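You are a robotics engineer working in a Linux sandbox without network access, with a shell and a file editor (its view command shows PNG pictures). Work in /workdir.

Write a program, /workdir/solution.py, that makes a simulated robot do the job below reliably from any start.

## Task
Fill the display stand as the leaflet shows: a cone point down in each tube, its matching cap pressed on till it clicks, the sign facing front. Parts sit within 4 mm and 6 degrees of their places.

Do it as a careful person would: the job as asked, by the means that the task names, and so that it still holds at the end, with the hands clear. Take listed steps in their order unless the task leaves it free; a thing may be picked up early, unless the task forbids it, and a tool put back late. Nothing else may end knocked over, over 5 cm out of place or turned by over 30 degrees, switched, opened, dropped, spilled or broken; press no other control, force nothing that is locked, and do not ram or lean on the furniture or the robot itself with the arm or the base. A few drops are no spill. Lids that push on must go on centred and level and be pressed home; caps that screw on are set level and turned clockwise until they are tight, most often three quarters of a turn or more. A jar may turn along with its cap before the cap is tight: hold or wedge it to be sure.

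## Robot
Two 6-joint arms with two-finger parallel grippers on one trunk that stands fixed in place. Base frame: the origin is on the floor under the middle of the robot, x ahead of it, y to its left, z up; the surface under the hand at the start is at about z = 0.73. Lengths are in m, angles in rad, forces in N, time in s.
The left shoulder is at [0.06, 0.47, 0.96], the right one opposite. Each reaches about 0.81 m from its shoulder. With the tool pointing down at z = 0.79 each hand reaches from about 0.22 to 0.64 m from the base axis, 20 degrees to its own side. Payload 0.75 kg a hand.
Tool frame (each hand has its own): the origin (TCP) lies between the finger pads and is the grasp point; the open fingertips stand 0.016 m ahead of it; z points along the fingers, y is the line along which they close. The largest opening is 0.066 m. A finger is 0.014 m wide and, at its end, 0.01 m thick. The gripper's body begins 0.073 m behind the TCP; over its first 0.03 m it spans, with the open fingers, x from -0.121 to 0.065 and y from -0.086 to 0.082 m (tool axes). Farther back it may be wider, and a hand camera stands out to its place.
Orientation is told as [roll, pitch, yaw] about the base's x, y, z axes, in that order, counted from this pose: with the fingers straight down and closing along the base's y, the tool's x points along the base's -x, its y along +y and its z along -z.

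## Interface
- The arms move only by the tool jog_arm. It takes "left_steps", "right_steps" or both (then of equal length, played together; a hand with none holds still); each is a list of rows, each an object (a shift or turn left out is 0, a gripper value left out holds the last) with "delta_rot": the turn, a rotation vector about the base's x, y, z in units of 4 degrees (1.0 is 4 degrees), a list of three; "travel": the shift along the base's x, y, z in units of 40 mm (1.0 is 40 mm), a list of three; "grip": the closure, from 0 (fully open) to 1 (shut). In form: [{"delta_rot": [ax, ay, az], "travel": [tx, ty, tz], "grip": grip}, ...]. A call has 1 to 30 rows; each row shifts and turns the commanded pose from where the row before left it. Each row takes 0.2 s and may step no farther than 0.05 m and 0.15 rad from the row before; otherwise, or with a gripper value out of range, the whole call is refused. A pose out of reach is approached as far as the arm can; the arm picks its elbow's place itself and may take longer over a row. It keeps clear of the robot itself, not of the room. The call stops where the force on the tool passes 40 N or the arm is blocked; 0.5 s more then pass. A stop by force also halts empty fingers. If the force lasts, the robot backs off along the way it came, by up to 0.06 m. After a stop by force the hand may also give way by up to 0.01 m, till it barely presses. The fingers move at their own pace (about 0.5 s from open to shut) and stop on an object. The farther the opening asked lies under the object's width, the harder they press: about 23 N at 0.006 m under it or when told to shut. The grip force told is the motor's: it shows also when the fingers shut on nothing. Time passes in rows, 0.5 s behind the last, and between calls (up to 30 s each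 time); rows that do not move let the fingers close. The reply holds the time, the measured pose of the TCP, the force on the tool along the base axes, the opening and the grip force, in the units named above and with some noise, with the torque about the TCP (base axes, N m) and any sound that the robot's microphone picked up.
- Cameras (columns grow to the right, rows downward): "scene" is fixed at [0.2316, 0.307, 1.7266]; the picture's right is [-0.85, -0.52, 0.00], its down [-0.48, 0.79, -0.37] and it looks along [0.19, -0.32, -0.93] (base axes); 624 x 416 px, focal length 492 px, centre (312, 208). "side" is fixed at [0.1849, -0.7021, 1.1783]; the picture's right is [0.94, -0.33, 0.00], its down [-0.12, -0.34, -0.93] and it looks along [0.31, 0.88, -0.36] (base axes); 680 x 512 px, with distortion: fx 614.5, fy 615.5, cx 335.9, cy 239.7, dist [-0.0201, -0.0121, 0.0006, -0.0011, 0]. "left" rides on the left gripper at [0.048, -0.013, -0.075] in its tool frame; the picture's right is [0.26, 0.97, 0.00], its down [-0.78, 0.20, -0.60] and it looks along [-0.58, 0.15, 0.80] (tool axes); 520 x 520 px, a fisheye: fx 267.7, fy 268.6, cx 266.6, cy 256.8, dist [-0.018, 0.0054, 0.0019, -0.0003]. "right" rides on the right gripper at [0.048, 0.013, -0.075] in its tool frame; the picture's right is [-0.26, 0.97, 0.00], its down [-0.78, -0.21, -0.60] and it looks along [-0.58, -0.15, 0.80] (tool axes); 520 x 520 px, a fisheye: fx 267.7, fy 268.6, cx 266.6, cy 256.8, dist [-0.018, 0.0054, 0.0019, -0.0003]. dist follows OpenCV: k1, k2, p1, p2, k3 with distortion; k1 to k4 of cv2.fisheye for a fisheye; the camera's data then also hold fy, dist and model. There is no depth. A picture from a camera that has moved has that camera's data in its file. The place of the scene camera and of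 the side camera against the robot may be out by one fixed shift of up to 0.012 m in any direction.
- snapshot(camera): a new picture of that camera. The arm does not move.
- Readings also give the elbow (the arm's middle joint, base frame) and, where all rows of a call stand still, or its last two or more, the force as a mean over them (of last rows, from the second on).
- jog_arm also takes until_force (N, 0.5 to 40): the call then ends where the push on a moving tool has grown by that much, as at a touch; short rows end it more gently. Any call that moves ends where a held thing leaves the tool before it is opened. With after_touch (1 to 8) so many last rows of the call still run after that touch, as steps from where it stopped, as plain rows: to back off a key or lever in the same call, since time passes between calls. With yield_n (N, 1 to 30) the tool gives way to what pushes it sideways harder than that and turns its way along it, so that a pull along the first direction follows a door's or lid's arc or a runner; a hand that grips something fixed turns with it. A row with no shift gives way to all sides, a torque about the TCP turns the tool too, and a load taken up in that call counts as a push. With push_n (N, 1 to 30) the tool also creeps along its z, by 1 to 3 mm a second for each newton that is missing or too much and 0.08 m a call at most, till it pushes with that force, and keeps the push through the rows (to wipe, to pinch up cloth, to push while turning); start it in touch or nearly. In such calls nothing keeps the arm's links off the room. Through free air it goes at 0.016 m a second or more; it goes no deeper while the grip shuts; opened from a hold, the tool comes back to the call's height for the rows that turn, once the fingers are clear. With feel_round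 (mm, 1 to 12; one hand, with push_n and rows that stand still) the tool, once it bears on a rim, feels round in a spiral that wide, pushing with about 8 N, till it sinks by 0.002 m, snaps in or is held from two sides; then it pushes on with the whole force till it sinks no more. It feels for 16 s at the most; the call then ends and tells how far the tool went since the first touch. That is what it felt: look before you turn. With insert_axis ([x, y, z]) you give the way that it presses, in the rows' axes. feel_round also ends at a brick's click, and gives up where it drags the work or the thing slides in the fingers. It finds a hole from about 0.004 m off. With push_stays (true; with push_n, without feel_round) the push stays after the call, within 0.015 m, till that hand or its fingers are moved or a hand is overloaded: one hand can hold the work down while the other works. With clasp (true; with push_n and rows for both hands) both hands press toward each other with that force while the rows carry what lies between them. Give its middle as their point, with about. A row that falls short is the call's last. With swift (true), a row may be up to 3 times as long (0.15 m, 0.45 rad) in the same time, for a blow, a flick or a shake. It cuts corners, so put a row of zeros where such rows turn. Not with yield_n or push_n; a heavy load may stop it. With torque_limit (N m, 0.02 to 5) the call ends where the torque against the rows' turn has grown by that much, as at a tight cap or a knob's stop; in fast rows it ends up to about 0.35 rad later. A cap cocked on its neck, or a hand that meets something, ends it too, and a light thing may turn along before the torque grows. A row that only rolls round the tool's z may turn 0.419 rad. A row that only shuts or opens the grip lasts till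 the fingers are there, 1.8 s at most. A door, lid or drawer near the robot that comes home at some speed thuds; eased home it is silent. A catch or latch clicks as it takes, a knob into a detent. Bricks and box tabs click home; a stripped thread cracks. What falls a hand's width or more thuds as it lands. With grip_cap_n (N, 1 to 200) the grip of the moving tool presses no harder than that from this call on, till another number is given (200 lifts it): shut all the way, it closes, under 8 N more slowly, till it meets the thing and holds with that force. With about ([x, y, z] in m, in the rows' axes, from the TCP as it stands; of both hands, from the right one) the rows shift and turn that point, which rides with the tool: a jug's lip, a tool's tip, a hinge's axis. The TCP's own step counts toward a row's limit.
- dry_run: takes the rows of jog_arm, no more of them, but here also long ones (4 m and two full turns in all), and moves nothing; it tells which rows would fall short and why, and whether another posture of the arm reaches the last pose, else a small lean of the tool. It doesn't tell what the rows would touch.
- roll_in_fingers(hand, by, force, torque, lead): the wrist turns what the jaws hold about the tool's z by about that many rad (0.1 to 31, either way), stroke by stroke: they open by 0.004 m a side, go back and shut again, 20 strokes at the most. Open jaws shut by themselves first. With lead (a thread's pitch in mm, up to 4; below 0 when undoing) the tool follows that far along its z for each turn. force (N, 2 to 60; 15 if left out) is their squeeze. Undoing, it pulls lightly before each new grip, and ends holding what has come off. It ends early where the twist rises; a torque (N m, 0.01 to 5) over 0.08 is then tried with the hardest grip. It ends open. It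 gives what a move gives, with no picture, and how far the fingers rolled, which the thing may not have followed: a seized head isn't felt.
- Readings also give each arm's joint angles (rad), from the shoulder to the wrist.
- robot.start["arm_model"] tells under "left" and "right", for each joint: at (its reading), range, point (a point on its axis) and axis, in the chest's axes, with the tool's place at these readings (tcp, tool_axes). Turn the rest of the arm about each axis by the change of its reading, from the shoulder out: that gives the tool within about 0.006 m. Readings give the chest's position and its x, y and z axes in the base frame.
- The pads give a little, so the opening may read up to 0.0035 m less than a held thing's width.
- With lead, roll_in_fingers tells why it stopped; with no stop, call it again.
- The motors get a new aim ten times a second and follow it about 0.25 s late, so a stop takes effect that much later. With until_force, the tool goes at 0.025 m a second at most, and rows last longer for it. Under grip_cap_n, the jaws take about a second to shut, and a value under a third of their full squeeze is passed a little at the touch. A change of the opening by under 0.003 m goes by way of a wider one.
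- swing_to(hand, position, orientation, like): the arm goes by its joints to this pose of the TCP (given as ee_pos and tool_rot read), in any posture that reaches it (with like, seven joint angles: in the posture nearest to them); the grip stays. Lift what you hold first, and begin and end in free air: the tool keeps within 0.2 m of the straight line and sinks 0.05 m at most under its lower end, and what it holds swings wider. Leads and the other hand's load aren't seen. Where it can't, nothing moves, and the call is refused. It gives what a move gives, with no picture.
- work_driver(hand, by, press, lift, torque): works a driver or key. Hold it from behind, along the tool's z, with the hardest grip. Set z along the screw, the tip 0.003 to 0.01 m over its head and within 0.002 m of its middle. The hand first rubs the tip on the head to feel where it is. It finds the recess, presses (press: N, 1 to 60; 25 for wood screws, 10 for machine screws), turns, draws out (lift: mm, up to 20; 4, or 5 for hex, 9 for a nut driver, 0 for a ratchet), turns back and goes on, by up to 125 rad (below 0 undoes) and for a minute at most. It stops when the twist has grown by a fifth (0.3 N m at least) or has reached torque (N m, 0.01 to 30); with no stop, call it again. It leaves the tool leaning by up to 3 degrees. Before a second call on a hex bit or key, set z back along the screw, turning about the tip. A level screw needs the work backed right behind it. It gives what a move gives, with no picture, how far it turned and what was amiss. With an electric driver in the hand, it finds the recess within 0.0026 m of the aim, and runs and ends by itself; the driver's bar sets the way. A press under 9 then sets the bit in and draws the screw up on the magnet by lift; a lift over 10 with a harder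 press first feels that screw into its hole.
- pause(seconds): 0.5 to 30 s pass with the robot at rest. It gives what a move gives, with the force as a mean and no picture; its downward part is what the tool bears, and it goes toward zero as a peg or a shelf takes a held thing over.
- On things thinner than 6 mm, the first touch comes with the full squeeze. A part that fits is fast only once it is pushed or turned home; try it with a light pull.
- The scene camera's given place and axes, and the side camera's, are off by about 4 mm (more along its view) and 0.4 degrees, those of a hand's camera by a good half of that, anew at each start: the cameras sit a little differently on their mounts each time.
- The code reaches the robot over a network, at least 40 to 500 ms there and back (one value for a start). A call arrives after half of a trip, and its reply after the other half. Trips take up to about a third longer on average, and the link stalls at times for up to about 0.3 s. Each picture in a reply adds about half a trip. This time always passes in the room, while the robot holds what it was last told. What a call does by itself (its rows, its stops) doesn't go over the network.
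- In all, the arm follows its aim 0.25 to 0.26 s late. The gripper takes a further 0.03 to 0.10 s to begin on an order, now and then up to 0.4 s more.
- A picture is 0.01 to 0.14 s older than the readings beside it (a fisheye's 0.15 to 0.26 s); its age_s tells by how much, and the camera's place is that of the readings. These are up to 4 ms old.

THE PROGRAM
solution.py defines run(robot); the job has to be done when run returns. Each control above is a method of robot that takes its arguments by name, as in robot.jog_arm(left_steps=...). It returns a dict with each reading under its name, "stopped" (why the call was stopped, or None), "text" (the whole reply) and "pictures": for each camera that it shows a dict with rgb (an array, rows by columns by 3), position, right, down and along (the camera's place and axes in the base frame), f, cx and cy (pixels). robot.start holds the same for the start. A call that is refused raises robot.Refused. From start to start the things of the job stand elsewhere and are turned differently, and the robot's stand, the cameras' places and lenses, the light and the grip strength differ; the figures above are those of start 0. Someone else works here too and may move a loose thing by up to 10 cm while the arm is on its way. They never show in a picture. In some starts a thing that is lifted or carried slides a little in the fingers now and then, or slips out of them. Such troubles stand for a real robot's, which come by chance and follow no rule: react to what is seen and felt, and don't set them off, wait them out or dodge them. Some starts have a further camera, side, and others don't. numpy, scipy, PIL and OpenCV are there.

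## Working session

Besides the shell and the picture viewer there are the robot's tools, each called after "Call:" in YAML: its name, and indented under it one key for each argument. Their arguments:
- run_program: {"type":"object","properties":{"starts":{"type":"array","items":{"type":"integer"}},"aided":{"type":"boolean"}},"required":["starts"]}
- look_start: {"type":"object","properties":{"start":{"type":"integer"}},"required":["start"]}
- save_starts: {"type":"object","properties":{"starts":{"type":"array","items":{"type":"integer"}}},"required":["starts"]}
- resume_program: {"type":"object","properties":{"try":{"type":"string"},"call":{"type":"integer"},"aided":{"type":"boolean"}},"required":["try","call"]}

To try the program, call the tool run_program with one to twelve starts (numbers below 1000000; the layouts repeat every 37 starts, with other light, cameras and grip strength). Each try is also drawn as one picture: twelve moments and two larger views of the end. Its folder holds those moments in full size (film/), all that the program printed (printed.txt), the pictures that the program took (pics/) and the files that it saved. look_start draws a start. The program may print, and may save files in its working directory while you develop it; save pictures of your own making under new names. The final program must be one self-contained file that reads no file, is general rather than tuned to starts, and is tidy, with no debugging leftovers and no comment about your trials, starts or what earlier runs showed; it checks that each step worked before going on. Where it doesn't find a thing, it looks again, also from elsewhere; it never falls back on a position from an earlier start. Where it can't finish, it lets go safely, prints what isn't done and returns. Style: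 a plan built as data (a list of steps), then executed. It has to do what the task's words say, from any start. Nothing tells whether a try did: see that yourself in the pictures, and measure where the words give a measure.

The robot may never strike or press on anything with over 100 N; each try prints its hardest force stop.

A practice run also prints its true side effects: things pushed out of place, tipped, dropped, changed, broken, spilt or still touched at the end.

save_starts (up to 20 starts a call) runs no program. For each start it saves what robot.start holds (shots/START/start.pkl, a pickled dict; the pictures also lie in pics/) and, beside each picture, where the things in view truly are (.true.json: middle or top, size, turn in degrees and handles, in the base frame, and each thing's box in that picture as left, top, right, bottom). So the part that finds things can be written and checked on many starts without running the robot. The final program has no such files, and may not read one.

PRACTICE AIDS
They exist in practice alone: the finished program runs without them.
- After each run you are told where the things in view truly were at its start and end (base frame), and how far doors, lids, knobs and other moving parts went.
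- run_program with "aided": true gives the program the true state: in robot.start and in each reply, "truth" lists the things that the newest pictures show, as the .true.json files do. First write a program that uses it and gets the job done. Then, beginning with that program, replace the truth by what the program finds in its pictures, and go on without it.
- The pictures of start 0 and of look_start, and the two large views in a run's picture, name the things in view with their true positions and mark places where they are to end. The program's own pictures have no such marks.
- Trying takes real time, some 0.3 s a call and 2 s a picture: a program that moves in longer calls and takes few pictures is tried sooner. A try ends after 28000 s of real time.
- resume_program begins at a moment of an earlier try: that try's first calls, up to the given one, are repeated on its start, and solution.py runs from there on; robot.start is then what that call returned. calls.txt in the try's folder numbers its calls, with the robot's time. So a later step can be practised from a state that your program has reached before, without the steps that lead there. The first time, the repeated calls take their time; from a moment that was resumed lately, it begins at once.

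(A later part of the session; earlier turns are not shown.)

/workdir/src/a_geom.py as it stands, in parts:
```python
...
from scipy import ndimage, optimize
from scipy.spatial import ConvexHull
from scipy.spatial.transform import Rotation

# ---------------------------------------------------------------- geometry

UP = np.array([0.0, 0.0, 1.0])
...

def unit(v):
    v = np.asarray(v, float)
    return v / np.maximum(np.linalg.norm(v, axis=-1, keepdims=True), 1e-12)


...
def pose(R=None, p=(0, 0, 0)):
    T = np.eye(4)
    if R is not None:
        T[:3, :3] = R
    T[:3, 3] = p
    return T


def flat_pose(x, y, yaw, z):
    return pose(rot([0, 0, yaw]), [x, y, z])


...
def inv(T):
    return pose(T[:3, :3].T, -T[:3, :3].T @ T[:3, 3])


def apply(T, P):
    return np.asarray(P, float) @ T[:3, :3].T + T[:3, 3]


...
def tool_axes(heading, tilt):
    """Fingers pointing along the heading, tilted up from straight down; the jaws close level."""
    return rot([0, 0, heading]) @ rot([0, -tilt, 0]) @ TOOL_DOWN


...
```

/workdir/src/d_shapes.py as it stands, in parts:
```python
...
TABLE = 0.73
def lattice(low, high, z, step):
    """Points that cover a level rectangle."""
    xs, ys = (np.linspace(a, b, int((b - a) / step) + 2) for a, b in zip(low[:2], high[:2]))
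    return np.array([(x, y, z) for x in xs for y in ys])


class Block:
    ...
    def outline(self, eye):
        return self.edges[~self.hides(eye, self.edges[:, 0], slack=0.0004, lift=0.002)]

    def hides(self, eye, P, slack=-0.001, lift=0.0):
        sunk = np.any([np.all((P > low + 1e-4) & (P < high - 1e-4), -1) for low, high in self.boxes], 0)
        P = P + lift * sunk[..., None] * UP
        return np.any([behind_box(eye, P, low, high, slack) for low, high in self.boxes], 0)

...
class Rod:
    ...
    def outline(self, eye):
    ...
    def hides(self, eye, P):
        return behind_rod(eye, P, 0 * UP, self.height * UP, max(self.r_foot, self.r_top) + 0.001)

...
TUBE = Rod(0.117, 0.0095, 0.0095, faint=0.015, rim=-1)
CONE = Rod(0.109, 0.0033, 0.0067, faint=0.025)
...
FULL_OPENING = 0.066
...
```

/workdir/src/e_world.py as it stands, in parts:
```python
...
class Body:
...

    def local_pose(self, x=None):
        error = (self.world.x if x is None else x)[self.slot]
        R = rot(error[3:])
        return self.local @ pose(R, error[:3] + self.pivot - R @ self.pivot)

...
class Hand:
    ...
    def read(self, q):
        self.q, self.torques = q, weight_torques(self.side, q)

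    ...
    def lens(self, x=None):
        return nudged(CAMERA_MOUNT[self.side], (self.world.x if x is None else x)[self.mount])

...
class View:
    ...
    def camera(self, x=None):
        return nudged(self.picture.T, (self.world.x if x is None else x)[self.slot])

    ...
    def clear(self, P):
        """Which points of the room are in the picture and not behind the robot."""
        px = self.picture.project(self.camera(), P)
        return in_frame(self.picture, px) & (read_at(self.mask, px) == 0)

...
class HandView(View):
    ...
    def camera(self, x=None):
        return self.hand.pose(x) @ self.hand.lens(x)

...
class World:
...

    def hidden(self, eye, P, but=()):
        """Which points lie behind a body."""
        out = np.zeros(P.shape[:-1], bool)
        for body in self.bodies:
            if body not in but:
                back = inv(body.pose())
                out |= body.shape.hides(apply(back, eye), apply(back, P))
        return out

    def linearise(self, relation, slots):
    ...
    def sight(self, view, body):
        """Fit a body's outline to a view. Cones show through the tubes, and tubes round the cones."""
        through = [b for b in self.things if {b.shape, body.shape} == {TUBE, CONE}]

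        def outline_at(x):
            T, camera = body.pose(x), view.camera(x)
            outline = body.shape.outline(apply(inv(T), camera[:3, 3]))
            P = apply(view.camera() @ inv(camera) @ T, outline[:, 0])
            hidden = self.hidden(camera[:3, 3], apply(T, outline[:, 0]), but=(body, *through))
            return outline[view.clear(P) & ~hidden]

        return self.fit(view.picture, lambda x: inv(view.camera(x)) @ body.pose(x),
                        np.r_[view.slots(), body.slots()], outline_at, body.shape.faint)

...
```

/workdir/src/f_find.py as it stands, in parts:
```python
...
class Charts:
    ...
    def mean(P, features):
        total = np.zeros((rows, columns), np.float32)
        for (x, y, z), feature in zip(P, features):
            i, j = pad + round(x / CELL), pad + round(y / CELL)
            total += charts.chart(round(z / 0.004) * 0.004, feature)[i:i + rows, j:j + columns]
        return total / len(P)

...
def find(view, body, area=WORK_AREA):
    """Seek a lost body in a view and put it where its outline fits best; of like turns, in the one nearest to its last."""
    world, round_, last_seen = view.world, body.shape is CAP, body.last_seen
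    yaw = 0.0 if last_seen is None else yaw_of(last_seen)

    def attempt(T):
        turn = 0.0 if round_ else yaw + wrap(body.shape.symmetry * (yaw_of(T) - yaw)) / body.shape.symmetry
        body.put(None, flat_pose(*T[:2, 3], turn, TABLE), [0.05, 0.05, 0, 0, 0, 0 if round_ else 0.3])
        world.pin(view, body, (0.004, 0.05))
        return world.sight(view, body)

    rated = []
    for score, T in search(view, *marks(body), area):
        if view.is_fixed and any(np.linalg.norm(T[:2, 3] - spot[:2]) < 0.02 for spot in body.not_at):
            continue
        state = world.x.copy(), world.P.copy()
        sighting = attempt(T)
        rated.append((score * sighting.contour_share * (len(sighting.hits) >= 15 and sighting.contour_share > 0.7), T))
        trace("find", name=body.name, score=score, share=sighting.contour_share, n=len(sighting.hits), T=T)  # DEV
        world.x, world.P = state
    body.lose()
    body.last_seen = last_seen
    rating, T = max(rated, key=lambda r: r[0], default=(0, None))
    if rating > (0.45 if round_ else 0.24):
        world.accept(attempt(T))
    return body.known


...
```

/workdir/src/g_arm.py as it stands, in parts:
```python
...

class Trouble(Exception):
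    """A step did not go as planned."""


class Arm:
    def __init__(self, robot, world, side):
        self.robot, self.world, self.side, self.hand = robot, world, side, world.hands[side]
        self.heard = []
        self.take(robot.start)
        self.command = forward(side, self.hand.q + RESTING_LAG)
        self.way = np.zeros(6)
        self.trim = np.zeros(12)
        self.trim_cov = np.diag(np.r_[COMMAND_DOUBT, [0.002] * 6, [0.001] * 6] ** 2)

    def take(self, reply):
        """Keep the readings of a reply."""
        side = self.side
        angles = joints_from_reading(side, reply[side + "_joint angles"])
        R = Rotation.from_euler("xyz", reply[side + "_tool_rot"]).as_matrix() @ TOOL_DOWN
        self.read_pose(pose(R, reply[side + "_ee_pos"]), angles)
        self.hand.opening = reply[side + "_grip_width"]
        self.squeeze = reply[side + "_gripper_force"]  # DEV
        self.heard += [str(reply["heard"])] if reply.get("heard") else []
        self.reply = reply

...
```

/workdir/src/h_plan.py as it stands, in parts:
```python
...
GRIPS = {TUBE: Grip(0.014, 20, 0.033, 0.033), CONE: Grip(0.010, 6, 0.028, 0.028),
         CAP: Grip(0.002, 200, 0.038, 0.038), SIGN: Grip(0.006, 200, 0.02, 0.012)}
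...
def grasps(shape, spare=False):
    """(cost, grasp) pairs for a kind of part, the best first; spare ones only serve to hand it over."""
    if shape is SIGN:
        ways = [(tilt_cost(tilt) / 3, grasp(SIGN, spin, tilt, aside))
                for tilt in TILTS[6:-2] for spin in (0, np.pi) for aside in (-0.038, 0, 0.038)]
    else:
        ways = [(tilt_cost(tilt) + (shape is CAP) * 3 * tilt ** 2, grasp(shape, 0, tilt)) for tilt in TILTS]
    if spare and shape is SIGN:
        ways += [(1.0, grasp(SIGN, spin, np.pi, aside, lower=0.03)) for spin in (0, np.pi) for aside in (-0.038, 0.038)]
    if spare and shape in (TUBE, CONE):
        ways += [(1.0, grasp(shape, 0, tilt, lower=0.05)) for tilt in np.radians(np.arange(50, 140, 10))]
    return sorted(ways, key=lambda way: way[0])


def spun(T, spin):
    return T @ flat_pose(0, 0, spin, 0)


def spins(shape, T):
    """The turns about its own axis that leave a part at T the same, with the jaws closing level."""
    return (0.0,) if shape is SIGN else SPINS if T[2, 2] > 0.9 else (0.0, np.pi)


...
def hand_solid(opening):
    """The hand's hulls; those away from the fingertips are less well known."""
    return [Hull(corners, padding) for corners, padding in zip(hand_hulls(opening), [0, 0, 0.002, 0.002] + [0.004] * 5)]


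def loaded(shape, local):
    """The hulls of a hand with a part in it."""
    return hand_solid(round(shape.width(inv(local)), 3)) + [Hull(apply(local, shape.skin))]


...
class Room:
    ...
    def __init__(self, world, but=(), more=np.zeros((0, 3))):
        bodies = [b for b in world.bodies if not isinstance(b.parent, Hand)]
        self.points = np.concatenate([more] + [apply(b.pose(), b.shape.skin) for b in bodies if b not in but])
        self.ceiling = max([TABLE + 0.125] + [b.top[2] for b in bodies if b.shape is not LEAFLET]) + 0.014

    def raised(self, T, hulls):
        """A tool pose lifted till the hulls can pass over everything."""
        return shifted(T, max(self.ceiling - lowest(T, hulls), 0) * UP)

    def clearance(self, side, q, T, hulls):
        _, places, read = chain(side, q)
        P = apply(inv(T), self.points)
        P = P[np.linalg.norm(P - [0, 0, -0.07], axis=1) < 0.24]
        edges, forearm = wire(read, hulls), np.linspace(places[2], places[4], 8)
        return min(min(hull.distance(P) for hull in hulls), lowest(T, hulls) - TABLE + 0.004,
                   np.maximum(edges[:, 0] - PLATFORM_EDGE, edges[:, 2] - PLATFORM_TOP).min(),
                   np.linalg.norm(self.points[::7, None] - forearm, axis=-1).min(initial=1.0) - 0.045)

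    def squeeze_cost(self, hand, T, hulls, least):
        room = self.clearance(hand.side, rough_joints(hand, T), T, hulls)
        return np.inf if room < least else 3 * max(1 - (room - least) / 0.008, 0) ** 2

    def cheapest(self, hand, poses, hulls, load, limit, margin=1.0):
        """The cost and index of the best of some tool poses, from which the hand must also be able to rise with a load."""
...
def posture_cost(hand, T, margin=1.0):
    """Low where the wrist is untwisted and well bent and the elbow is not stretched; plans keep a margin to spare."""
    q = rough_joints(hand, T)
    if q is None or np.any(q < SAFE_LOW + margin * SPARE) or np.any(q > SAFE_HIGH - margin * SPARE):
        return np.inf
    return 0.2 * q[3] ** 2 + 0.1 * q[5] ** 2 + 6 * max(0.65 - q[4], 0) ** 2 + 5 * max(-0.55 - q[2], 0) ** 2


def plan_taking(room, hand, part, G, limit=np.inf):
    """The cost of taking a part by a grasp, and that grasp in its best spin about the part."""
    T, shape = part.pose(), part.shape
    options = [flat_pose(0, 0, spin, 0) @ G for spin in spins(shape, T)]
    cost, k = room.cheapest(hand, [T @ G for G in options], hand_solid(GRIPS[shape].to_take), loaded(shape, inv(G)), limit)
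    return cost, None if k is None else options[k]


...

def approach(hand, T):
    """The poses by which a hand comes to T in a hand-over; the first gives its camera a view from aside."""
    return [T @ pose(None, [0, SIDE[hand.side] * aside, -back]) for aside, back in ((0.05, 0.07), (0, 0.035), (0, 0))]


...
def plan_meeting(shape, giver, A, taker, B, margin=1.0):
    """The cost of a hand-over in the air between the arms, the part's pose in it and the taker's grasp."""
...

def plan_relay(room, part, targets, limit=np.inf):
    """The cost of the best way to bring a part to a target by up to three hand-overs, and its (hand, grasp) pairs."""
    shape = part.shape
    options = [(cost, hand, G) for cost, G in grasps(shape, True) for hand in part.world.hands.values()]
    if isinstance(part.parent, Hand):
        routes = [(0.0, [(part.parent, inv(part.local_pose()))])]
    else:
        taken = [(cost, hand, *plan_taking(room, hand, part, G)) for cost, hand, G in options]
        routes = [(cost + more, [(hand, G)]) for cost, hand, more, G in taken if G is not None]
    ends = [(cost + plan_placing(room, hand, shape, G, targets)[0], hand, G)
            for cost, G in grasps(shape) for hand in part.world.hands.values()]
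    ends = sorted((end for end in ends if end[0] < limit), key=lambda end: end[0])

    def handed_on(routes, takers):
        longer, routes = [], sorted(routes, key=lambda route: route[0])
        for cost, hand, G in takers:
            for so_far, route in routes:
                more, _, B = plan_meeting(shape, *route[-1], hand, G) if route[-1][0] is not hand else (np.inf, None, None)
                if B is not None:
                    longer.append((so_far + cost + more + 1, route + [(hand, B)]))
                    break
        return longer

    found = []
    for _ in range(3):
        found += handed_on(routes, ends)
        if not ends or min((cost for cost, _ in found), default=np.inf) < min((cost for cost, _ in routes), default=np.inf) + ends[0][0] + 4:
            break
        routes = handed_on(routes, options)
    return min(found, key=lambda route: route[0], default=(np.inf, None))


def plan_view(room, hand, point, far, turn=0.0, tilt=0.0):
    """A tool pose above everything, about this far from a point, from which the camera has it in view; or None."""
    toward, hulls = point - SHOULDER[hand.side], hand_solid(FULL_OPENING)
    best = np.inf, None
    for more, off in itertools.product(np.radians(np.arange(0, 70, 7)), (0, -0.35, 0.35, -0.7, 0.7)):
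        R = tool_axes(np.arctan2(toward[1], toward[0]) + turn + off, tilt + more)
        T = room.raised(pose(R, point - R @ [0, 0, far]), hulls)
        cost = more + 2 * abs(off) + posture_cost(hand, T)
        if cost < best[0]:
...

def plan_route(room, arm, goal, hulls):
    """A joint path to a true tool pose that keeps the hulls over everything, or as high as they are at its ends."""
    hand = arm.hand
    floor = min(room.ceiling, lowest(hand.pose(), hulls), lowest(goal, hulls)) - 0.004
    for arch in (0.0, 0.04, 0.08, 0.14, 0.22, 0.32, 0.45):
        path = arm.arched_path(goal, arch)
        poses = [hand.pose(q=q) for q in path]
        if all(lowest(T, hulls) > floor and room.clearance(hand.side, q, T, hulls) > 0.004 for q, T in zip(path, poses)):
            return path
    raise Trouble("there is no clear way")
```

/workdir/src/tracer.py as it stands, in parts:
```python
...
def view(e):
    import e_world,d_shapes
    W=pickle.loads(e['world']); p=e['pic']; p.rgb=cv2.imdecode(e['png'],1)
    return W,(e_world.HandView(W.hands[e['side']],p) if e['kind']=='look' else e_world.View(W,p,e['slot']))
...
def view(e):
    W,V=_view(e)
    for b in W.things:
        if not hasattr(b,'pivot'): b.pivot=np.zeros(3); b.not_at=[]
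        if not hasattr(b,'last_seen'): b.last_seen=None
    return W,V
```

```bash
cd /workdir; cat src/c_edges.py src/tracer.py
```

```text
from b_kin import *  # DEV

# ------------------------------------------------- fitting outlines to pictures
#
# An outline is an array of samples, each three vectors in a body's own axes: a point on an edge,
# the edge's direction and the way to its brighter side (zero where either side may be brighter).


def samples(points, along, bright=0.0):
    points = np.asarray(points, float)
    return np.stack([points, np.broadcast_to(along, points.shape), np.broadcast_to(bright, points.shape)], 1)


def line(a, b, bright=0.0, step=0.004):
    a, b = np.asarray(a, float), np.asarray(b, float)
    n = max(2, int(np.linalg.norm(b - a) / step))
    return samples(a + np.outer((np.arange(n) + 0.5) / n, b - a), unit(b - a), bright)


def ring(centre, radius, bright=0.0, n=20, start=0.0, sweep=2 * np.pi):
    """A level circle or arc; bright is +1 where the outside is the brighter, -1 where the inside is."""
    a = start + sweep * (np.arange(n) + 0.5) / n
    out = np.column_stack([np.cos(a), np.sin(a), np.zeros(n)])
    return samples(centre + radius * out, np.cross(UP, out), bright * out)


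def flanks(eye, foot, top, r_foot, r_top, bright=0.0, step=0.004):
    """The two contour lines of a round rod, as seen from the eye."""
    foot, top = np.asarray(foot, float), np.asarray(top, float)
    axis = unit(top - foot)
    across = (eye - foot) - axis * ((eye - foot) @ axis)
    radius_at_eye = r_foot + (r_top - r_foot) * ((eye - foot) @ axis) / np.linalg.norm(top - foot)
    cosine = radius_at_eye / max(np.linalg.norm(across), 1e-9)
    if abs(cosine) > 0.9:
        return np.zeros((0, 3, 3))
    outs = [cosine * unit(across) + s * np.sqrt(1 - cosine ** 2) * np.cross(axis, unit(across)) for s in (1, -1)]
    return np.concatenate([line(foot + r_foot * o, top + r_top * o, bright * o, step) for o in outs])


def box_edges(low, high, step=0.004, floor=True):
    """The top, upright and (with floor) bottom edges of a box."""
    corners = [(low[0], low[1]), (high[0], low[1]), (high[0], high[1]), (low[0], high[1])]
    parts = []
    for a, b in zip(corners, corners[1:] + corners[:1]):
        parts += [line((*a, high[2]), (*b, high[2]), step=step), line((*a, low[2]), (*a, high[2]), step=step)]
        if floor:
            parts.append(line((*a, low[2]), (*b, low[2]), step=2 * step))
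    return np.concatenate(parts)


def moved(T, outline):
    out = outline @ T[:3, :3].T
    out[:, 0] += T[:3, 3]
    return out


def behind_box(eye, P, low, high, slack=0.0004):
    """Which points the box hides from the eye."""
    d = P - eye
    d = np.where(np.abs(d) < 1e-9, 1e-9, d)
    a, b = (np.asarray(low) + slack - eye) / d, (np.asarray(high) - slack - eye) / d
    enter, leave = np.minimum(a, b).max(-1), np.maximum(a, b).min(-1)
    return (enter < leave) & (enter < 1) & (leave > 0)


def behind_rod(eye, P, foot, top, radius):
    """Which points a round rod with flat ends hides from the eye."""
    length = np.linalg.norm(top - foot)
    axis = (top - foot) / length
    d, e = P - eye, eye - foot
    dz, ez = d @ axis, e @ axis
    dz = np.where(np.abs(dz) < 1e-9, 1e-9, dz)
    dr, er = d - dz[..., None] * axis, e - ez * axis
    a = np.maximum(np.sum(dr * dr, -1), 1e-12)
    middle = -(dr @ er) / a
    square = middle ** 2 - (er @ er - radius ** 2) / a
    half = np.sqrt(np.maximum(square, 0))
    enter = np.maximum(middle - half, np.minimum(-ez / dz, (length - ez) / dz))
    leave = np.minimum(middle + half, np.maximum(-ez / dz, (length - ez) / dz))
    return (square > 0) & (enter < leave) & (enter < 1) & (leave > 0)


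def read_at(image, px):
    """The image's values at pixels, interpolated."""
    flat = np.asarray(px, np.float32).reshape(-1, 2)
    rows = -(-len(flat) // 1024)
    grid = np.zeros((max(rows, 1) * 1024, 2), np.float32)
    grid[:len(flat)] = flat
    values = cv2.remap(image, grid.reshape(-1, 1024, 2), None, cv2.INTER_LINEAR, borderMode=cv2.BORDER_REPLICATE)
    return values.reshape((-1,) + image.shape[2:])[:len(flat)].reshape(np.shape(px)[:-1] + image.shape[2:])


def in_frame(picture, px, margin=4):
    inside = np.all((px > margin) & (px < np.array([picture.width, picture.height]) - 1 - margin), -1)
    if picture.fisheye:
        inside &= np.linalg.norm(px - picture.centre, axis=-1) < 272 - margin
    return inside


def edge_profiles(picture, outline, reach, faint=0.04):
    """For an outline in the camera's axes: pixels, normals, offsets and how edge-like the picture is at each."""
    px = picture.pixels(outline[:, 0])
    along = unit(picture.pixels(outline[:, 0] + 1e-4 * outline[:, 1]) - px)
    normal = along[:, ::-1] * [1, -1]
    polarity = np.sign(np.sum((picture.pixels(outline[:, 0] + 1e-4 * outline[:, 2]) - px) * normal, 1))
    offsets = np.arange(-reach - 2, reach + 2.01, 0.5)
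    grid = (px[:, None, None] + offsets[None, :, None, None] * normal[:, None, None]
            + np.array([-1.3, 0, 1.3])[None, None, :, None] * along[:, None, None])
    values = read_at(picture.rgb.astype(np.float32), grid).mean(2)
    slope = 2 * ndimage.gaussian_filter1d(values, 1.3, axis=1, order=1, mode="nearest")
    steep = np.linalg.norm(slope, axis=2) / np.sqrt(3)
    steep *= (polarity[:, None] == 0) | (slope.sum(2) * polarity[:, None] > 0)
    level = ndimage.uniform_filter1d(values.mean(2), 9, axis=1) + 25
    contrast = steep / level / faint
    return px, normal, offsets, steep, contrast ** 2 / (1 + contrast ** 2)


def edge_candidates(offsets, steep, strength):
    """The subpixel offset of each profile's peaks, and their strengths (zero off the peaks)."""
    before, at, after = steep[:, :-2], steep[:, 1:-1], steep[:, 2:]
    peak = (at > before) & (at >= after)
    fine = np.clip(0.25 * (before - after) / np.minimum(before - 2 * at + after, -1e-9), -0.3, 0.3)
    weight = strength[:, 1:-1] * peak
    best = np.argsort(-weight, axis=1)[:, :5]
    return np.take_along_axis(offsets[1:-1] + fine, best, 1), np.take_along_axis(weight, best, 1)


@dataclass
class Fit:
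    x: np.ndarray
    cov: np.ndarray
    hits: np.ndarray
    outline: np.ndarray

    @property  # DEV
    def share(self):  # DEV
        return float(self.hits.mean()) if len(self.hits) else 0.0  # DEV


def fit_outline(picture, select, x, prior_cov, reaches=(6, 2.5), faint=0.04, sample_noise=1.0):
    """Adjust x, whose prior is zero with this covariance, till an outline lies on the picture's edges.

    select(x) settles which samples are in view and returns a function from x to them, in the camera's axes.
    """
    prior = np.linalg.inv(prior_cov)
    x, info, hits = np.array(x, float), prior, np.zeros(0)
    for reach in reaches:
        place = select(x)
        outline = place(x)
        if len(outline) < 4:
            return Fit(0 * x, prior_cov, np.zeros(0, bool), outline)
        px, normal, *profiles = edge_profiles(picture, outline, reach, faint)
        found, strength = edge_candidates(*profiles)
        J = np.column_stack([np.sum((picture.pixels(place(x + 1e-5 * e)[:, 0]) - px) * normal, 1) / 1e-5
                             for e in np.eye(len(x))])
        step = np.zeros(len(x))
        for spread in np.geomspace(0.6 * reach, max(0.6, 0.15 * reach), 7):
            weight = strength * np.exp(-0.5 * ((found - (J @ step)[:, None]) / spread) ** 2)
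            total = weight.sum(1)
            aim = (weight * found).sum(1) / np.maximum(total, 1e-9)
            trust = total / (total + 0.25) / max(sample_noise, spread) ** 2
            info = prior + (J.T * trust) @ J
            step = np.linalg.solve(info, (J.T * trust) @ aim - prior @ x)
        hits = ((np.abs(found - (J @ step)[:, None]) < 1.0) * strength).max(1) > 0.3
        x = x + step
    return Fit(x, np.linalg.inv(info), hits, place(x))
import pickle,copy,numpy as np,cv2,os,builtins
N=[0]; OUT=[None]; T0=[0]
def log(t):
    if OUT[0] is None: OUT[0]=open('log.txt','w',buffering=1)
    OUT[0].write(t+'\n')
def r1(v): return ' '.join('%.1f'%x for x in v)
def trace(kind,**d):
    arm=d.pop('arm',None)
    if arm is not None:
        T0[0]=arm.reply.get('t')
        d.update(side=arm.side,q=arm.hand.q.copy(),opening=arm.hand.opening,T=arm.hand.pose(),t=arm.reply.get('t'),trim=arm.trim.copy(),way=arm.way.copy(),command=arm.command.copy())
        if kind=='jog':
            d['reply']={k:v for k,v in arm.reply.items() if k not in('pictures',)}
            if arm.reply.get('heard') or arm.reply['stopped']: log('   heard %s stopped %s'%(arm.reply.get('heard'),arm.reply['stopped']))
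            if 'grip' in d['rows'][-1] and len(d['rows'])==1: log('   jaws %.1f F %.1f'%(1000*arm.hand.opening,arm.squeeze))
    if kind=='move': log('   move %s t%.0f miss %s%s w%.1f'%(arm.side[0],T0[0],r1(d['miss'][:3]*1000),' T' if d['touching'] else '',1000*arm.hand.opening))
    if kind in('look','room'):
        if kind=='room': v=d.pop('view'); p=v.picture; W=v.world; d['slot']=v.slot
        else: p=d.pop('picture'); W=arm.world
        d['world']=pickle.dumps(W); d['n']=N[0]; log('  look %d %s'%(N[0],d.get('side','room'))); N[0]+=1
        d['pic']=copy.copy(p); d['pic'].rgb=None; d['png']=cv2.imencode('.png',p.rgb)[1]
    if kind=='sight':
        s=d['sighting']; log('    %s %.2f(%.2f)/%d s%.1f x %s'%(d['name'],s.share,s.contour_share,len(s.hits),s.surprise,r1(s.x[d['slot']]*1000))); return
    if kind=='find': log('    find %s %.2f*%.2f/%d at %s'%(d['name'],d['score'],d['share'],d['n'],d['T'][:2,3].round(3))); return
    if kind=='note': log(d['text']+' (t%.0f)'%T0[0])
    d['kind']=kind
    with open('trace.pkl','ab') as f: pickle.dump(d,f)
builtins.trace=trace
def read(path):
    L=[]
    with open(path+'/trace.pkl','rb') as f:
        while True:
            try: L.append(pickle.load(f))
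            except (EOFError,pickle.UnpicklingError): return L
def view(e):
    import e_world,d_shapes
    W=pickle.loads(e['world']); p=e['pic']; p.rgb=cv2.imdecode(e['png'],1)
    return W,(e_world.HandView(W.hands[e['side']],p) if e['kind']=='look' else e_world.View(W,p,e['slot']))
_view=view
def view(e):
    W,V=_view(e)
    for b in W.things:
        if not hasattr(b,'pivot'): b.pivot=np.zeros(3); b.not_at=[]
        if not hasattr(b,'last_seen'): b.last_seen=None
    return W,V
```

```bash
cd /workdir; cat t53.py; echo ------; cat t34.py; echo -----; ls; ls runs | tail -15
```

```text
from t52 import *
def desc(route): return ' > '.join(d1(h,G) for h,G in route) if route else 'X'
def sim(s):
    W,sign,room,tg=setup(s); t0=time.time()
    L=lambda r: plan_placing(room,r[-1][0],SIGN,r[-1][1],tg)[1] if r else ''
    c,r=plan_carry(room,sign,tg); o='%2d direct %.1f %s L%s'%(s,c,desc(r),L(r))
    if c>4:
        c,r=plan_relay(room,sign,tg,c); o+=' | relay %.1f %s L%s'%(c,desc(r),L(r))
    return o+' %.0fs'%(time.time()-t0)
if __name__=='__main__':
    from multiprocessing import Pool
    for o in Pool(2).imap(sim,eval(sys.argv[1])): print(o)
------
from exp import *
import builtins; builtins.trace=lambda *a,**k:None
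def sim(s):
    W=World(); B=build(W,s); S=B['stand']; H=list(W.hands.values()); o='%2d'%s; t0=time.time()
    def order(side): return sorted(range(6),key=lambda k:(k>=3,-np.linalg.norm(apply(S.pose(),STAND.seats[k])-SHOULDER[side])))
    def do(part,targets,but=()):
        c,h,G=plan_rod_grasp(H,part,targets,but)
        if h is None: return ' X'
        return ' %s%d/%.1f'%(h.side[0],round(np.degrees(np.arccos(-G[2,2]))),c)
    T={}
    for k,tube in zip(order('left'),sorted(B['tubes'],key=lambda b:np.linalg.norm(b.foot-SHOULDER['left']))):
        o+=do(tube,[(0,S.pose()@pose(None,STAND.seats[k]))]); tube.put(S,pose(None,STAND.seats[k]),np.zeros(6)); T[k]=tube
    o+=' |'; cones={0:B['cones'][0:2],1:B['cones'][2:4],2:B['cones'][4:6]}
    left={c:sorted(v,key=lambda b:np.linalg.norm(b.foot-SHOULDER['right'])) for c,v in zip(sorted(range(3),key=lambda c:-cones[c][0].foot[0]),[cones[c] for c in (0,1,2)])}
    far=sorted(range(3),key=lambda c:-cones[c][0].foot[0]); bycol={0:cones[far[0]],2:cones[far[1]],1:cones[far[2]]}
    for k in order('right'):
        cone=min(bycol[k%3],key=lambda b:np.linalg.norm(b.foot-SHOULDER['right'])); bycol[k%3].remove(cone)
        o+=do(cone,[(20*u,T[k].pose()@pose(None,[0,0,.036+u])) for u in (0,.012,.024,.036)]); cone.lose()
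    o+=' |'
    for n,k in enumerate(order('left')):
        cap=B['caps'][n%len(B['caps'])]
        o+=do(cap,[(0,T[k].pose()@pose(None,[0,0,.108]))],(T[k],)); mk(W,'cap',CAP,T[k],pose(None,[0,0,.108]),np.zeros(6))
    return o+' %.0fs'%(time.time()-t0)
if __name__=='__main__':
    from multiprocessing import Pool
    for o in Pool(2).imap(sim,eval(sys.argv[1])): print(o.replace('/0.','/.'))
-----
__pycache__
calib.pkl
calib2.pkl
dev.py
devsol.py
dump.py
e1.py
exp.py
geomfit.py
mont.py
pics
plot.py
runs
shots
show.py
solution.py
src
src_bak1
src_bak2
start0
t1.py
t10.py
t11.py
t12.py
t13.py
t14.py
t15.py
t16.py
t17.py
t18.py
t19.py
t2.py
t20.py
t21.py
t22.py
t23.py
t24.py
t25.py
t26.py
t27.py
t28.py
t29.py
t3.py
t30.py
t31.py
t32.py
t33.py
t34.py
t35.py
t36.py
t37.py
t38.py
t39.py
t4.py
t40.py
t41.py
t42.py
t43.py
t44.py
t45.py
t46.py
t47.py
t48.py
t49.py
t5.py
t50.py
t51.py
t52.py
t53.py
t6.py
t7.py
t8.py
t9.py
truth.py
v
018_start14
018_start15
018_start21
019_start100
019_start101
019_start102
019_start103
019_start104
019_start105
019_start106
019_start107
019_start108
019_start109
019_start110
019_start111
```

```bash
cd /workdir; cat exp.py t52.py; ls shots | wc -l; cat shots/23/pics/*scene.true.json 2>/dev/null | head -c 1500
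```

```text
import sys; sys.path.insert(0,'/workdir'); sys.path.insert(0,'/workdir/src')
from dev import *
import tracer
from h_plan import *
from truth import truth
def layout(robot):
    T=robot.start['truth']; T=T['things'] if isinstance(T,dict) else T
    c=[t for t in T if 'sign' in t['name']][0]['centre']
    return min(range(37),key=lambda s:np.linalg.norm(np.array([t for t in truth(s) if 'sign' in t['name']][0]['centre'])-c))
def mk(W,name,shape,parent,local,doubt,colour=None):
    b=Body(W,name,shape,colour); b.put(parent,local,doubt); return b
FREE=np.array([.01,.01,0,0,0,.05])
def build(W,s):
    T=truth(s); B={}
    for name,key,shape in (('stand','stand',STAND),('tube rack','tube',TUBE_RACK),('cone rack','cone',CONE_RACK),('holder','sign',SIGN_HOLDER)):
        t=[t for t in T if key in t['name']]; B[name]=mk(W,name,shape,None,flat_pose(*np.mean([u['centre'][:2] for u in t],0),np.radians(t[0]['yaw']),TABLE),FREE*.3)
    B['tubes']=[mk(W,'tube',TUBE,B['tube rack'],pose(None,p),[.0004,.0004,1e-5,.006,.006,1e-5]) for p in TUBE_RACK.seats]
    B['cones']=[mk(W,'cone',CONE,B['cone rack'],pose(None,p),[.0004,.0004,1e-5,.01,.01,1e-5]) for p in CONE_RACK.seats]
    B['sign']=mk(W,'sign',SIGN,B['holder'],pose(None,SIGN_HOLDER.seats[0]),[.001,.0004,1e-5,.01,1e-5,.005])
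    B['caps']=[mk(W,'cap',CAP,None,flat_pose(*t['centre'][:2],0,TABLE),[.003,.003,1e-5,1e-5,1e-5,1e-5],t['name']) for t in T if 'cap' in t['name']]
    return B
from exp import *
import builtins; builtins.trace=lambda *a,**k:None
from j_job import SIGN_IN_STAND,SIGN_LEANS
def d1(h,G): return '%s t%d x%d s%d'%(h.side[0],round(np.degrees(np.arctan2(G[0,2]*G[1,1],-G[2,2]))),round(1000*apply(G,PINCH)[0]),G[1,1])
def setup(s):
    W=World(); B=build(W,s); S=B['stand']
    for k,t in enumerate(B['tubes']):
        t.put(S,pose(None,STAND.seats[k]),np.zeros(6)); mk(W,'cap',CAP,t,pose(None,[0,0,.108]),np.zeros(6))
    for b in B['cones']+B['caps']: b.lose()
    sign=B['sign']; room=Room(W,(sign,))
    tg=[(cost, S.pose()@SIGN_IN_STAND @ pose(rot([lean, 0, 0]), 0.037 * UP) @ pose(None, -0.033 * UP)) for cost, lean in SIGN_LEANS]
    return W,sign,room,tg
if __name__=='__main__':
  for s in eval(sys.argv[1]):
    W,sign,room,tg=setup(s)
    takes=[(c+plan_taking(room,h,sign,G)[0],h,G) for c,G in grasps(SIGN) for h in W.hands.values()]; takes=[t for t in takes if t[0]<99]
    ends=[(c+r[0],h,G,r[1]) for c,G in grasps(SIGN) for h in W.hands.values() for r in [plan_placing(room,h,SIGN,G,tg)] if r[0]<99]
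    print(s,'takes',sorted(d1(h,G) for c,h,G in takes)); print('ends',sorted(d1(h,G)+' L%d c%.1f'%(k,c) for c,h,G,k in ends))
    t0=time.time(); ok=[(a[0]+b[0]+m,d1(*a[1:3]),d1(*b[1:3])) for a in takes for b in ends if a[1] is not b[1] for m in [plan_meeting(SIGN,*a[1:3],*b[1:3])[0]] if m<99]
    print(sorted(ok)[:5],len(ok),time.time()-t0)
37
{"time_s": 0.0, "things": [{"name": "display stand", "centre": [0.558, -0.013, 0.758], "size": [0.15, 0.12, 0.056], "yaw": -87.0, "tilt": 0, "foot_top_z": [0.73, 0.786], "box": [273, 161, 340, 218]}, {"name": "clear tube", "centre": [0.619, 0.212, 0.795], "size": [0.019, 0.019, 0.117], "yaw": -76.0, "tilt": 0, "foot_top_z": [0.736, 0.853], "box": [196, 148, 215, 166]}, {"name": "brown cone", "centre": [0.573, -0.152, 0.792], "size": [0.013, 0.013, 0.109], "yaw": -85.0, "tilt": 0, "foot_top_z": [0.738, 0.847], "box": [366, 176, 376, 187]}, {"name": "clear tube", "centre": [0.63, 0.167, 0.795], "size": [0.019, 0.019, 0.117], "yaw": -76.0, "tilt": 0, "foot_top_z": [0.736, 0.853], "box": [217, 143, 234, 162]}, {"name": "white cone", "centre": [0.483, -0.16, 0.792], "size": [0.013, 0.013, 0.109], "yaw": -85.0, "tilt": 0, "foot_top_z": [0.738, 0.847], "box": [369, 219, 379, 226]}, {"name": "clear tube", "centre": [0.642, 0.123, 0.795], "size": [0.019, 0.019, 0.117], "yaw": -76.0, "tilt": 0, "foot_top_z": [0.736, 0.853], "box": [238, 138, 253, 157]}, {"name": "pink cone", "centre": [0.528, -0.156, 0.792], "size": [0.013, 0.013, 0.109], "yaw": -85.0, "tilt": 0, "foot_top_z": [0.738, 0.847], "box": [367, 197, 378, 207]}, {"name": "clear tube", "centre": [0.663, 0.223, 0.795], "size": [0.019, 0.019, 0.117], "yaw": -76.0, "tilt": 0, "foot_top_z": [0.736, 0.853], "box": [191, 127, 210, 147]}, {"name": "brown cone", "centre": [0.576, -0.19, 0.792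], "size": [0.013, 0.013, 0.109], "yaw": -8
```

```bash
cd /workdir && python - <<'EOF'
import re
def sub(path, old, new, count=1):
    s=open(path).read()
    assert s.count(old)>=1, (path, old[:60])
    if count==1: assert s.count(old)==1, (path, 'multiple', old[:60])
    open(path,'w').write(s.replace(old,new))

# Trouble goes to the top
sub('src/g_arm.py','''class Trouble(Exception):
    """A step did not go as planned."""


''','')
sub('src/a_geom.py','''# ---------------------------------------------------------------- geometry
''','''
class Trouble(Exception):
    """A step did not go as planned."""


# ---------------------------------------------------------------- geometry
''')
sub('src/e_world.py','''    def local_pose(self, x=None):
''','''    def local_pose(self, x=None):
        if self.local is None:
            raise Trouble(f"the place of the {self.name} is not known")
''')
sub('src/e_world.py','''    def hidden(self, eye, P, but=()):
        """Which points lie behind a body."""
        out = np.zeros(P.shape[:-1], bool)
        for body in self.bodies:
            if body not in but:
                back = inv(body.pose())
                out |= body.shape.hides(apply(back, eye), apply(back, P))
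        return out
''','''    def hidden(self, eye, P, subject):
        """Which points of a body lie behind another. Cones show through the tubes, and tubes round the cones."""
        out = np.zeros(P.shape[:-1], bool)
        for body in self.bodies:
            if body is not subject and {body.shape, subject.shape} != {TUBE, CONE}:
                back = inv(body.pose())
                out |= body.shape.hides(apply(back, eye), apply(back, P))
        return out
''')
sub('src/e_world.py','''        """Fit a body's outline to a view. Cones show through the tubes, and tubes round the cones."""
        through = [b for b in self.things if {b.shape, body.shape} == {TUBE, CONE}]

''','''        """Fit a body's outline to a view."""

''')
sub('src/e_world.py','''            hidden = self.hidden(camera[:3, 3], apply(T, outline[:, 0]), but=(body, *through))
            return outline[view.clear(P) & ~hidden]
''','''            return outline[view.clear(P) & ~self.hidden(camera[:3, 3], apply(T, outline[:, 0]), body)]
''')
sub('src/g_arm.py','''        self.heard = []
''','''        self.sounds = ""
''')
sub('src/g_arm.py','''        self.heard += [str(reply["heard"])] if reply.get("heard") else []
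''','''        self.sounds += str(reply.get("heard") or "")
''')

# planner
s=open('src/h_plan.py').read()
a=s.index('def plan_taking('); b=s.index('def approach(')
s=s[:a]+'''def plan_taking(room, hand, shape, T, G, limit=np.inf):
    """The cost of taking a part that has the pose T by a grasp, and that grasp in its best spin about the part."""
    options = [flat_pose(0, 0, spin, 0) @ G for spin in spins(shape, T)]
    cost, k = room.cheapest(hand, [T @ G for G in options], hand_solid(GRIPS[shape].to_take), loaded(shape, inv(G)), limit)
    return cost, None if k is None else options[k]


def plan_placing(room, hand, shape, G, targets, limit=np.inf, margin=1.0):
    """The cost of the best (cost, pose) target for a part held by a grasp, with its index and the part's spin in it."""
    best = np.inf, None, None
    for index, (extra, target) in enumerate(targets):
        options = spins(shape, target)
        cost, k = room.cheapest(hand, [spun(target, spin) @ G for spin in options], hand_solid(GRIPS[shape].to_let_go),
                                loaded(shape, inv(G)), min(limit, best[0]) - extra, margin)
        if k is not None:
            best = cost + extra, index, options[k]
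    return best


def plan_ends(room, shape, targets, limit=np.inf):
    """Each (cost, hand, grasp, target's index) by which a part can be held at a target, the best first."""
    ends = [(cost, hand, G, plan_placing(room, hand, shape, G, targets, limit - cost))
            for (cost, G), hand in itertools.product(grasps(shape), room.hands)]
    return sorted(((cost + more, hand, G, index) for cost, hand, G, (more, index, _) in ends if index is not None), key=first)


def plan_move(room, shape, T, targets, limit=np.inf):
    """The cost of the best way for one hand to bring a part from the pose T to a target, and that way: [(hand, grasp)]."""
    best = np.inf, None
    for (cost, G), hand in itertools.product(grasps(shape), room.hands):
        if cost >= limit:
            break
        taking, G = plan_taking(room, hand, shape, T, G, limit - cost)
        if G is not None:
            cost += taking + plan_placing(room, hand, shape, G, targets, limit - cost - taking)[0]
            if cost < limit:
                limit, best = cost, (cost, [(hand, G)])
    return best


def plan_carry(room, part, targets, limit=np.inf):
    """Like plan_move, for a part where it is, which may be in a hand."""
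    if not isinstance(part.parent, Hand):
        return plan_move(room, part.shape, part.pose(), targets, limit)
    G = inv(part.local_pose())
    return plan_placing(room, part.parent, part.shape, G, targets, limit, margin=0.0)[0], [(part.parent, G)]


def plan_staging(room, part, targets, limit=np.inf):
    """Like plan_carry, with a stop on the table for a new grasp: (None, the part's pose there)."""
    best = np.inf, None
    for _, spot in room.free_spots()[:12]:
        cost, there = plan_carry(room, part, [(2.0, spot)], limit)
        more, onward = plan_move(room, part.shape, spot, targets, limit - cost) if cost < limit else (np.inf, None)
        if cost + more < limit:
            limit, best = cost + more - 0.5, (cost + more, there + [(None, spot)] + onward)
    return best


'''+s[b:]
a=s.index('def plan_relay('); b=s.index('def plan_route(')
s=s[:a]+'''def plan_relay(room, part, targets, limit=np.inf):
    """Like plan_carry, by up to three hand-overs."""
    shape = part.shape
    options = [(cost, hand, G) for cost, G in grasps(shape, True) for hand in room.hands]
    ends = [end[:3] for end in plan_ends(room, shape, targets, limit)]
    if isinstance(part.parent, Hand):
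        routes = [(0.0, [(part.parent, inv(part.local_pose()))])]
    else:
        taken = [(cost, hand, *plan_taking(room, hand, shape, part.pose(), G)) for cost, hand, G in options]
        routes = [(cost + more, [(hand, G)]) for cost, hand, more, G in taken if G is not None]

    def handed_on(routes, takers):
        longer, routes = [], sorted(routes, key=first)
        for cost, hand, G in takers:
            for so_far, route in routes:
                more, _, B = plan_meeting(shape, *route[-1], hand, G) if route[-1][0] is not hand else (np.inf, None, None)
                if B is not None:
                    longer.append((so_far + cost + more + 1, route + [(hand, B)]))
                    break
        return longer

    best = np.inf, None
    for handed in range(3):
        if not routes or not ends or (handed and best[0] < min(routes, key=first)[0] + ends[0][0] + 4):
            break
        routes = handed_on(routes, options) if handed else routes
        best = min([best] + handed_on(routes, ends), key=first)
    return best


def plan_view(room, hand, point, far, turn=0.0, tilt=0.0, subject=None):
    """A tool pose above everything, about this far from a point, from which the camera has it in view; or None."""
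    toward, hulls = point - SHOULDER[hand.side], hand_solid(FULL_OPENING)
    best = np.inf, None
    for more, off in itertools.product(np.radians(np.arange(0, 70, 7)), (0, -0.35, 0.35, -0.7, 0.7)):
        R = tool_axes(np.arctan2(toward[1], toward[0]) + turn + off, tilt + more)
        T = room.raised(pose(R, point - R @ [0, 0, far]), hulls)
        cost = more + 2 * abs(off) + posture_cost(hand, T)
        if cost < best[0] and subject:
            cost += 6 * hand.world.hidden((T @ hand.lens())[:3, 3], apply(subject.pose(), subject.shape.skin), subject).mean()
        if cost < best[0]:
            cost += room.squeeze_cost(hand, T, hulls, least=0.015)
        if cost < best[0]:
            best = cost, T
    return best[1]


'''+s[b:]
s=s.replace('''        bodies = [b for b in world.bodies if not isinstance(b.parent, Hand)]
''','''        bodies = [b for b in world.bodies if not isinstance(b.parent, Hand)]
        self.hands = list(world.hands.values())
''')
s=s.replace('''    def clearance(self, side, q, T, hulls):''','''    def free_spots(self):
        """(cost, pose) pairs for places on the table that are clear of everything, those between the arms first."""
        spots = lattice((0.24, -0.4), (0.6, 0.4), TABLE, 0.04)
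        spots = spots[cKDTree(self.points[:, :2]).query(spots[:, :2])[0] > 0.05]
        return sorted(((5 * np.hypot(x - 0.3, 2 * y), pose(None, (x, y, z))) for x, y, z in spots), key=first)

    def clearance(self, side, q, T, hulls):''')
s=s.replace("sorted(ways, key=lambda way: way[0])","sorted(ways, key=first)")
open('src/h_plan.py','w').write(s)
sub('src/a_geom.py','from scipy.spatial import ConvexHull','from scipy.spatial import ConvexHull, cKDTree')
sub('src/a_geom.py','''def unit(v):''','''def first(items):
    return items[0]


def unit(v):''')
sub('src/f_find.py','max(rated, key=lambda r: r[0], default=(0, None))','max(rated, key=first, default=(0, None))')
EOF
grep -n "first" src/*.py | grep -v "key=first" 
```

```text
src/a_geom.py:23:def first(items):
src/d_shapes.py:154:    """Convex pieces of the hand, the fingers' first."""
src/e_world.py:281:                for y in first_guesses(picture, select, cov, faint)]
src/e_world.py:305:def first_guesses(picture, select, cov, faint, count=3):
src/h_plan.py:41:    """(cost, grasp) pairs for a kind of part, the best first; spare ones only serve to hand it over."""
src/h_plan.py:115:        """(cost, pose) pairs for places on the table that are clear of everything, those between the arms first."""
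src/h_plan.py:183:    """Each (cost, hand, grasp, target's index) by which a part can be held at a target, the best first."""
src/h_plan.py:223:    """The poses by which a hand comes to T in a hand-over; the first gives its camera a view from aside."""
src/h_plan.py:232:    for first, second in [(A, T) for T in approach(taker, B)[::-1]] + [(backed(A, back), B) for back in (0.035, 0.07)]:
src/h_plan.py:233:        edges = wire(inv(first) @ second, hulls)
src/j_job.py:28:            first = -lead * (give @ across) * across
src/j_job.py:30:            return [first + 0.0018 * a * along + 0.001 * b * np.sign(give @ across) * across for a, b in steps]
src/j_job.py:188:        """See that a part is in its place, first from where the nearer hand is."""
```

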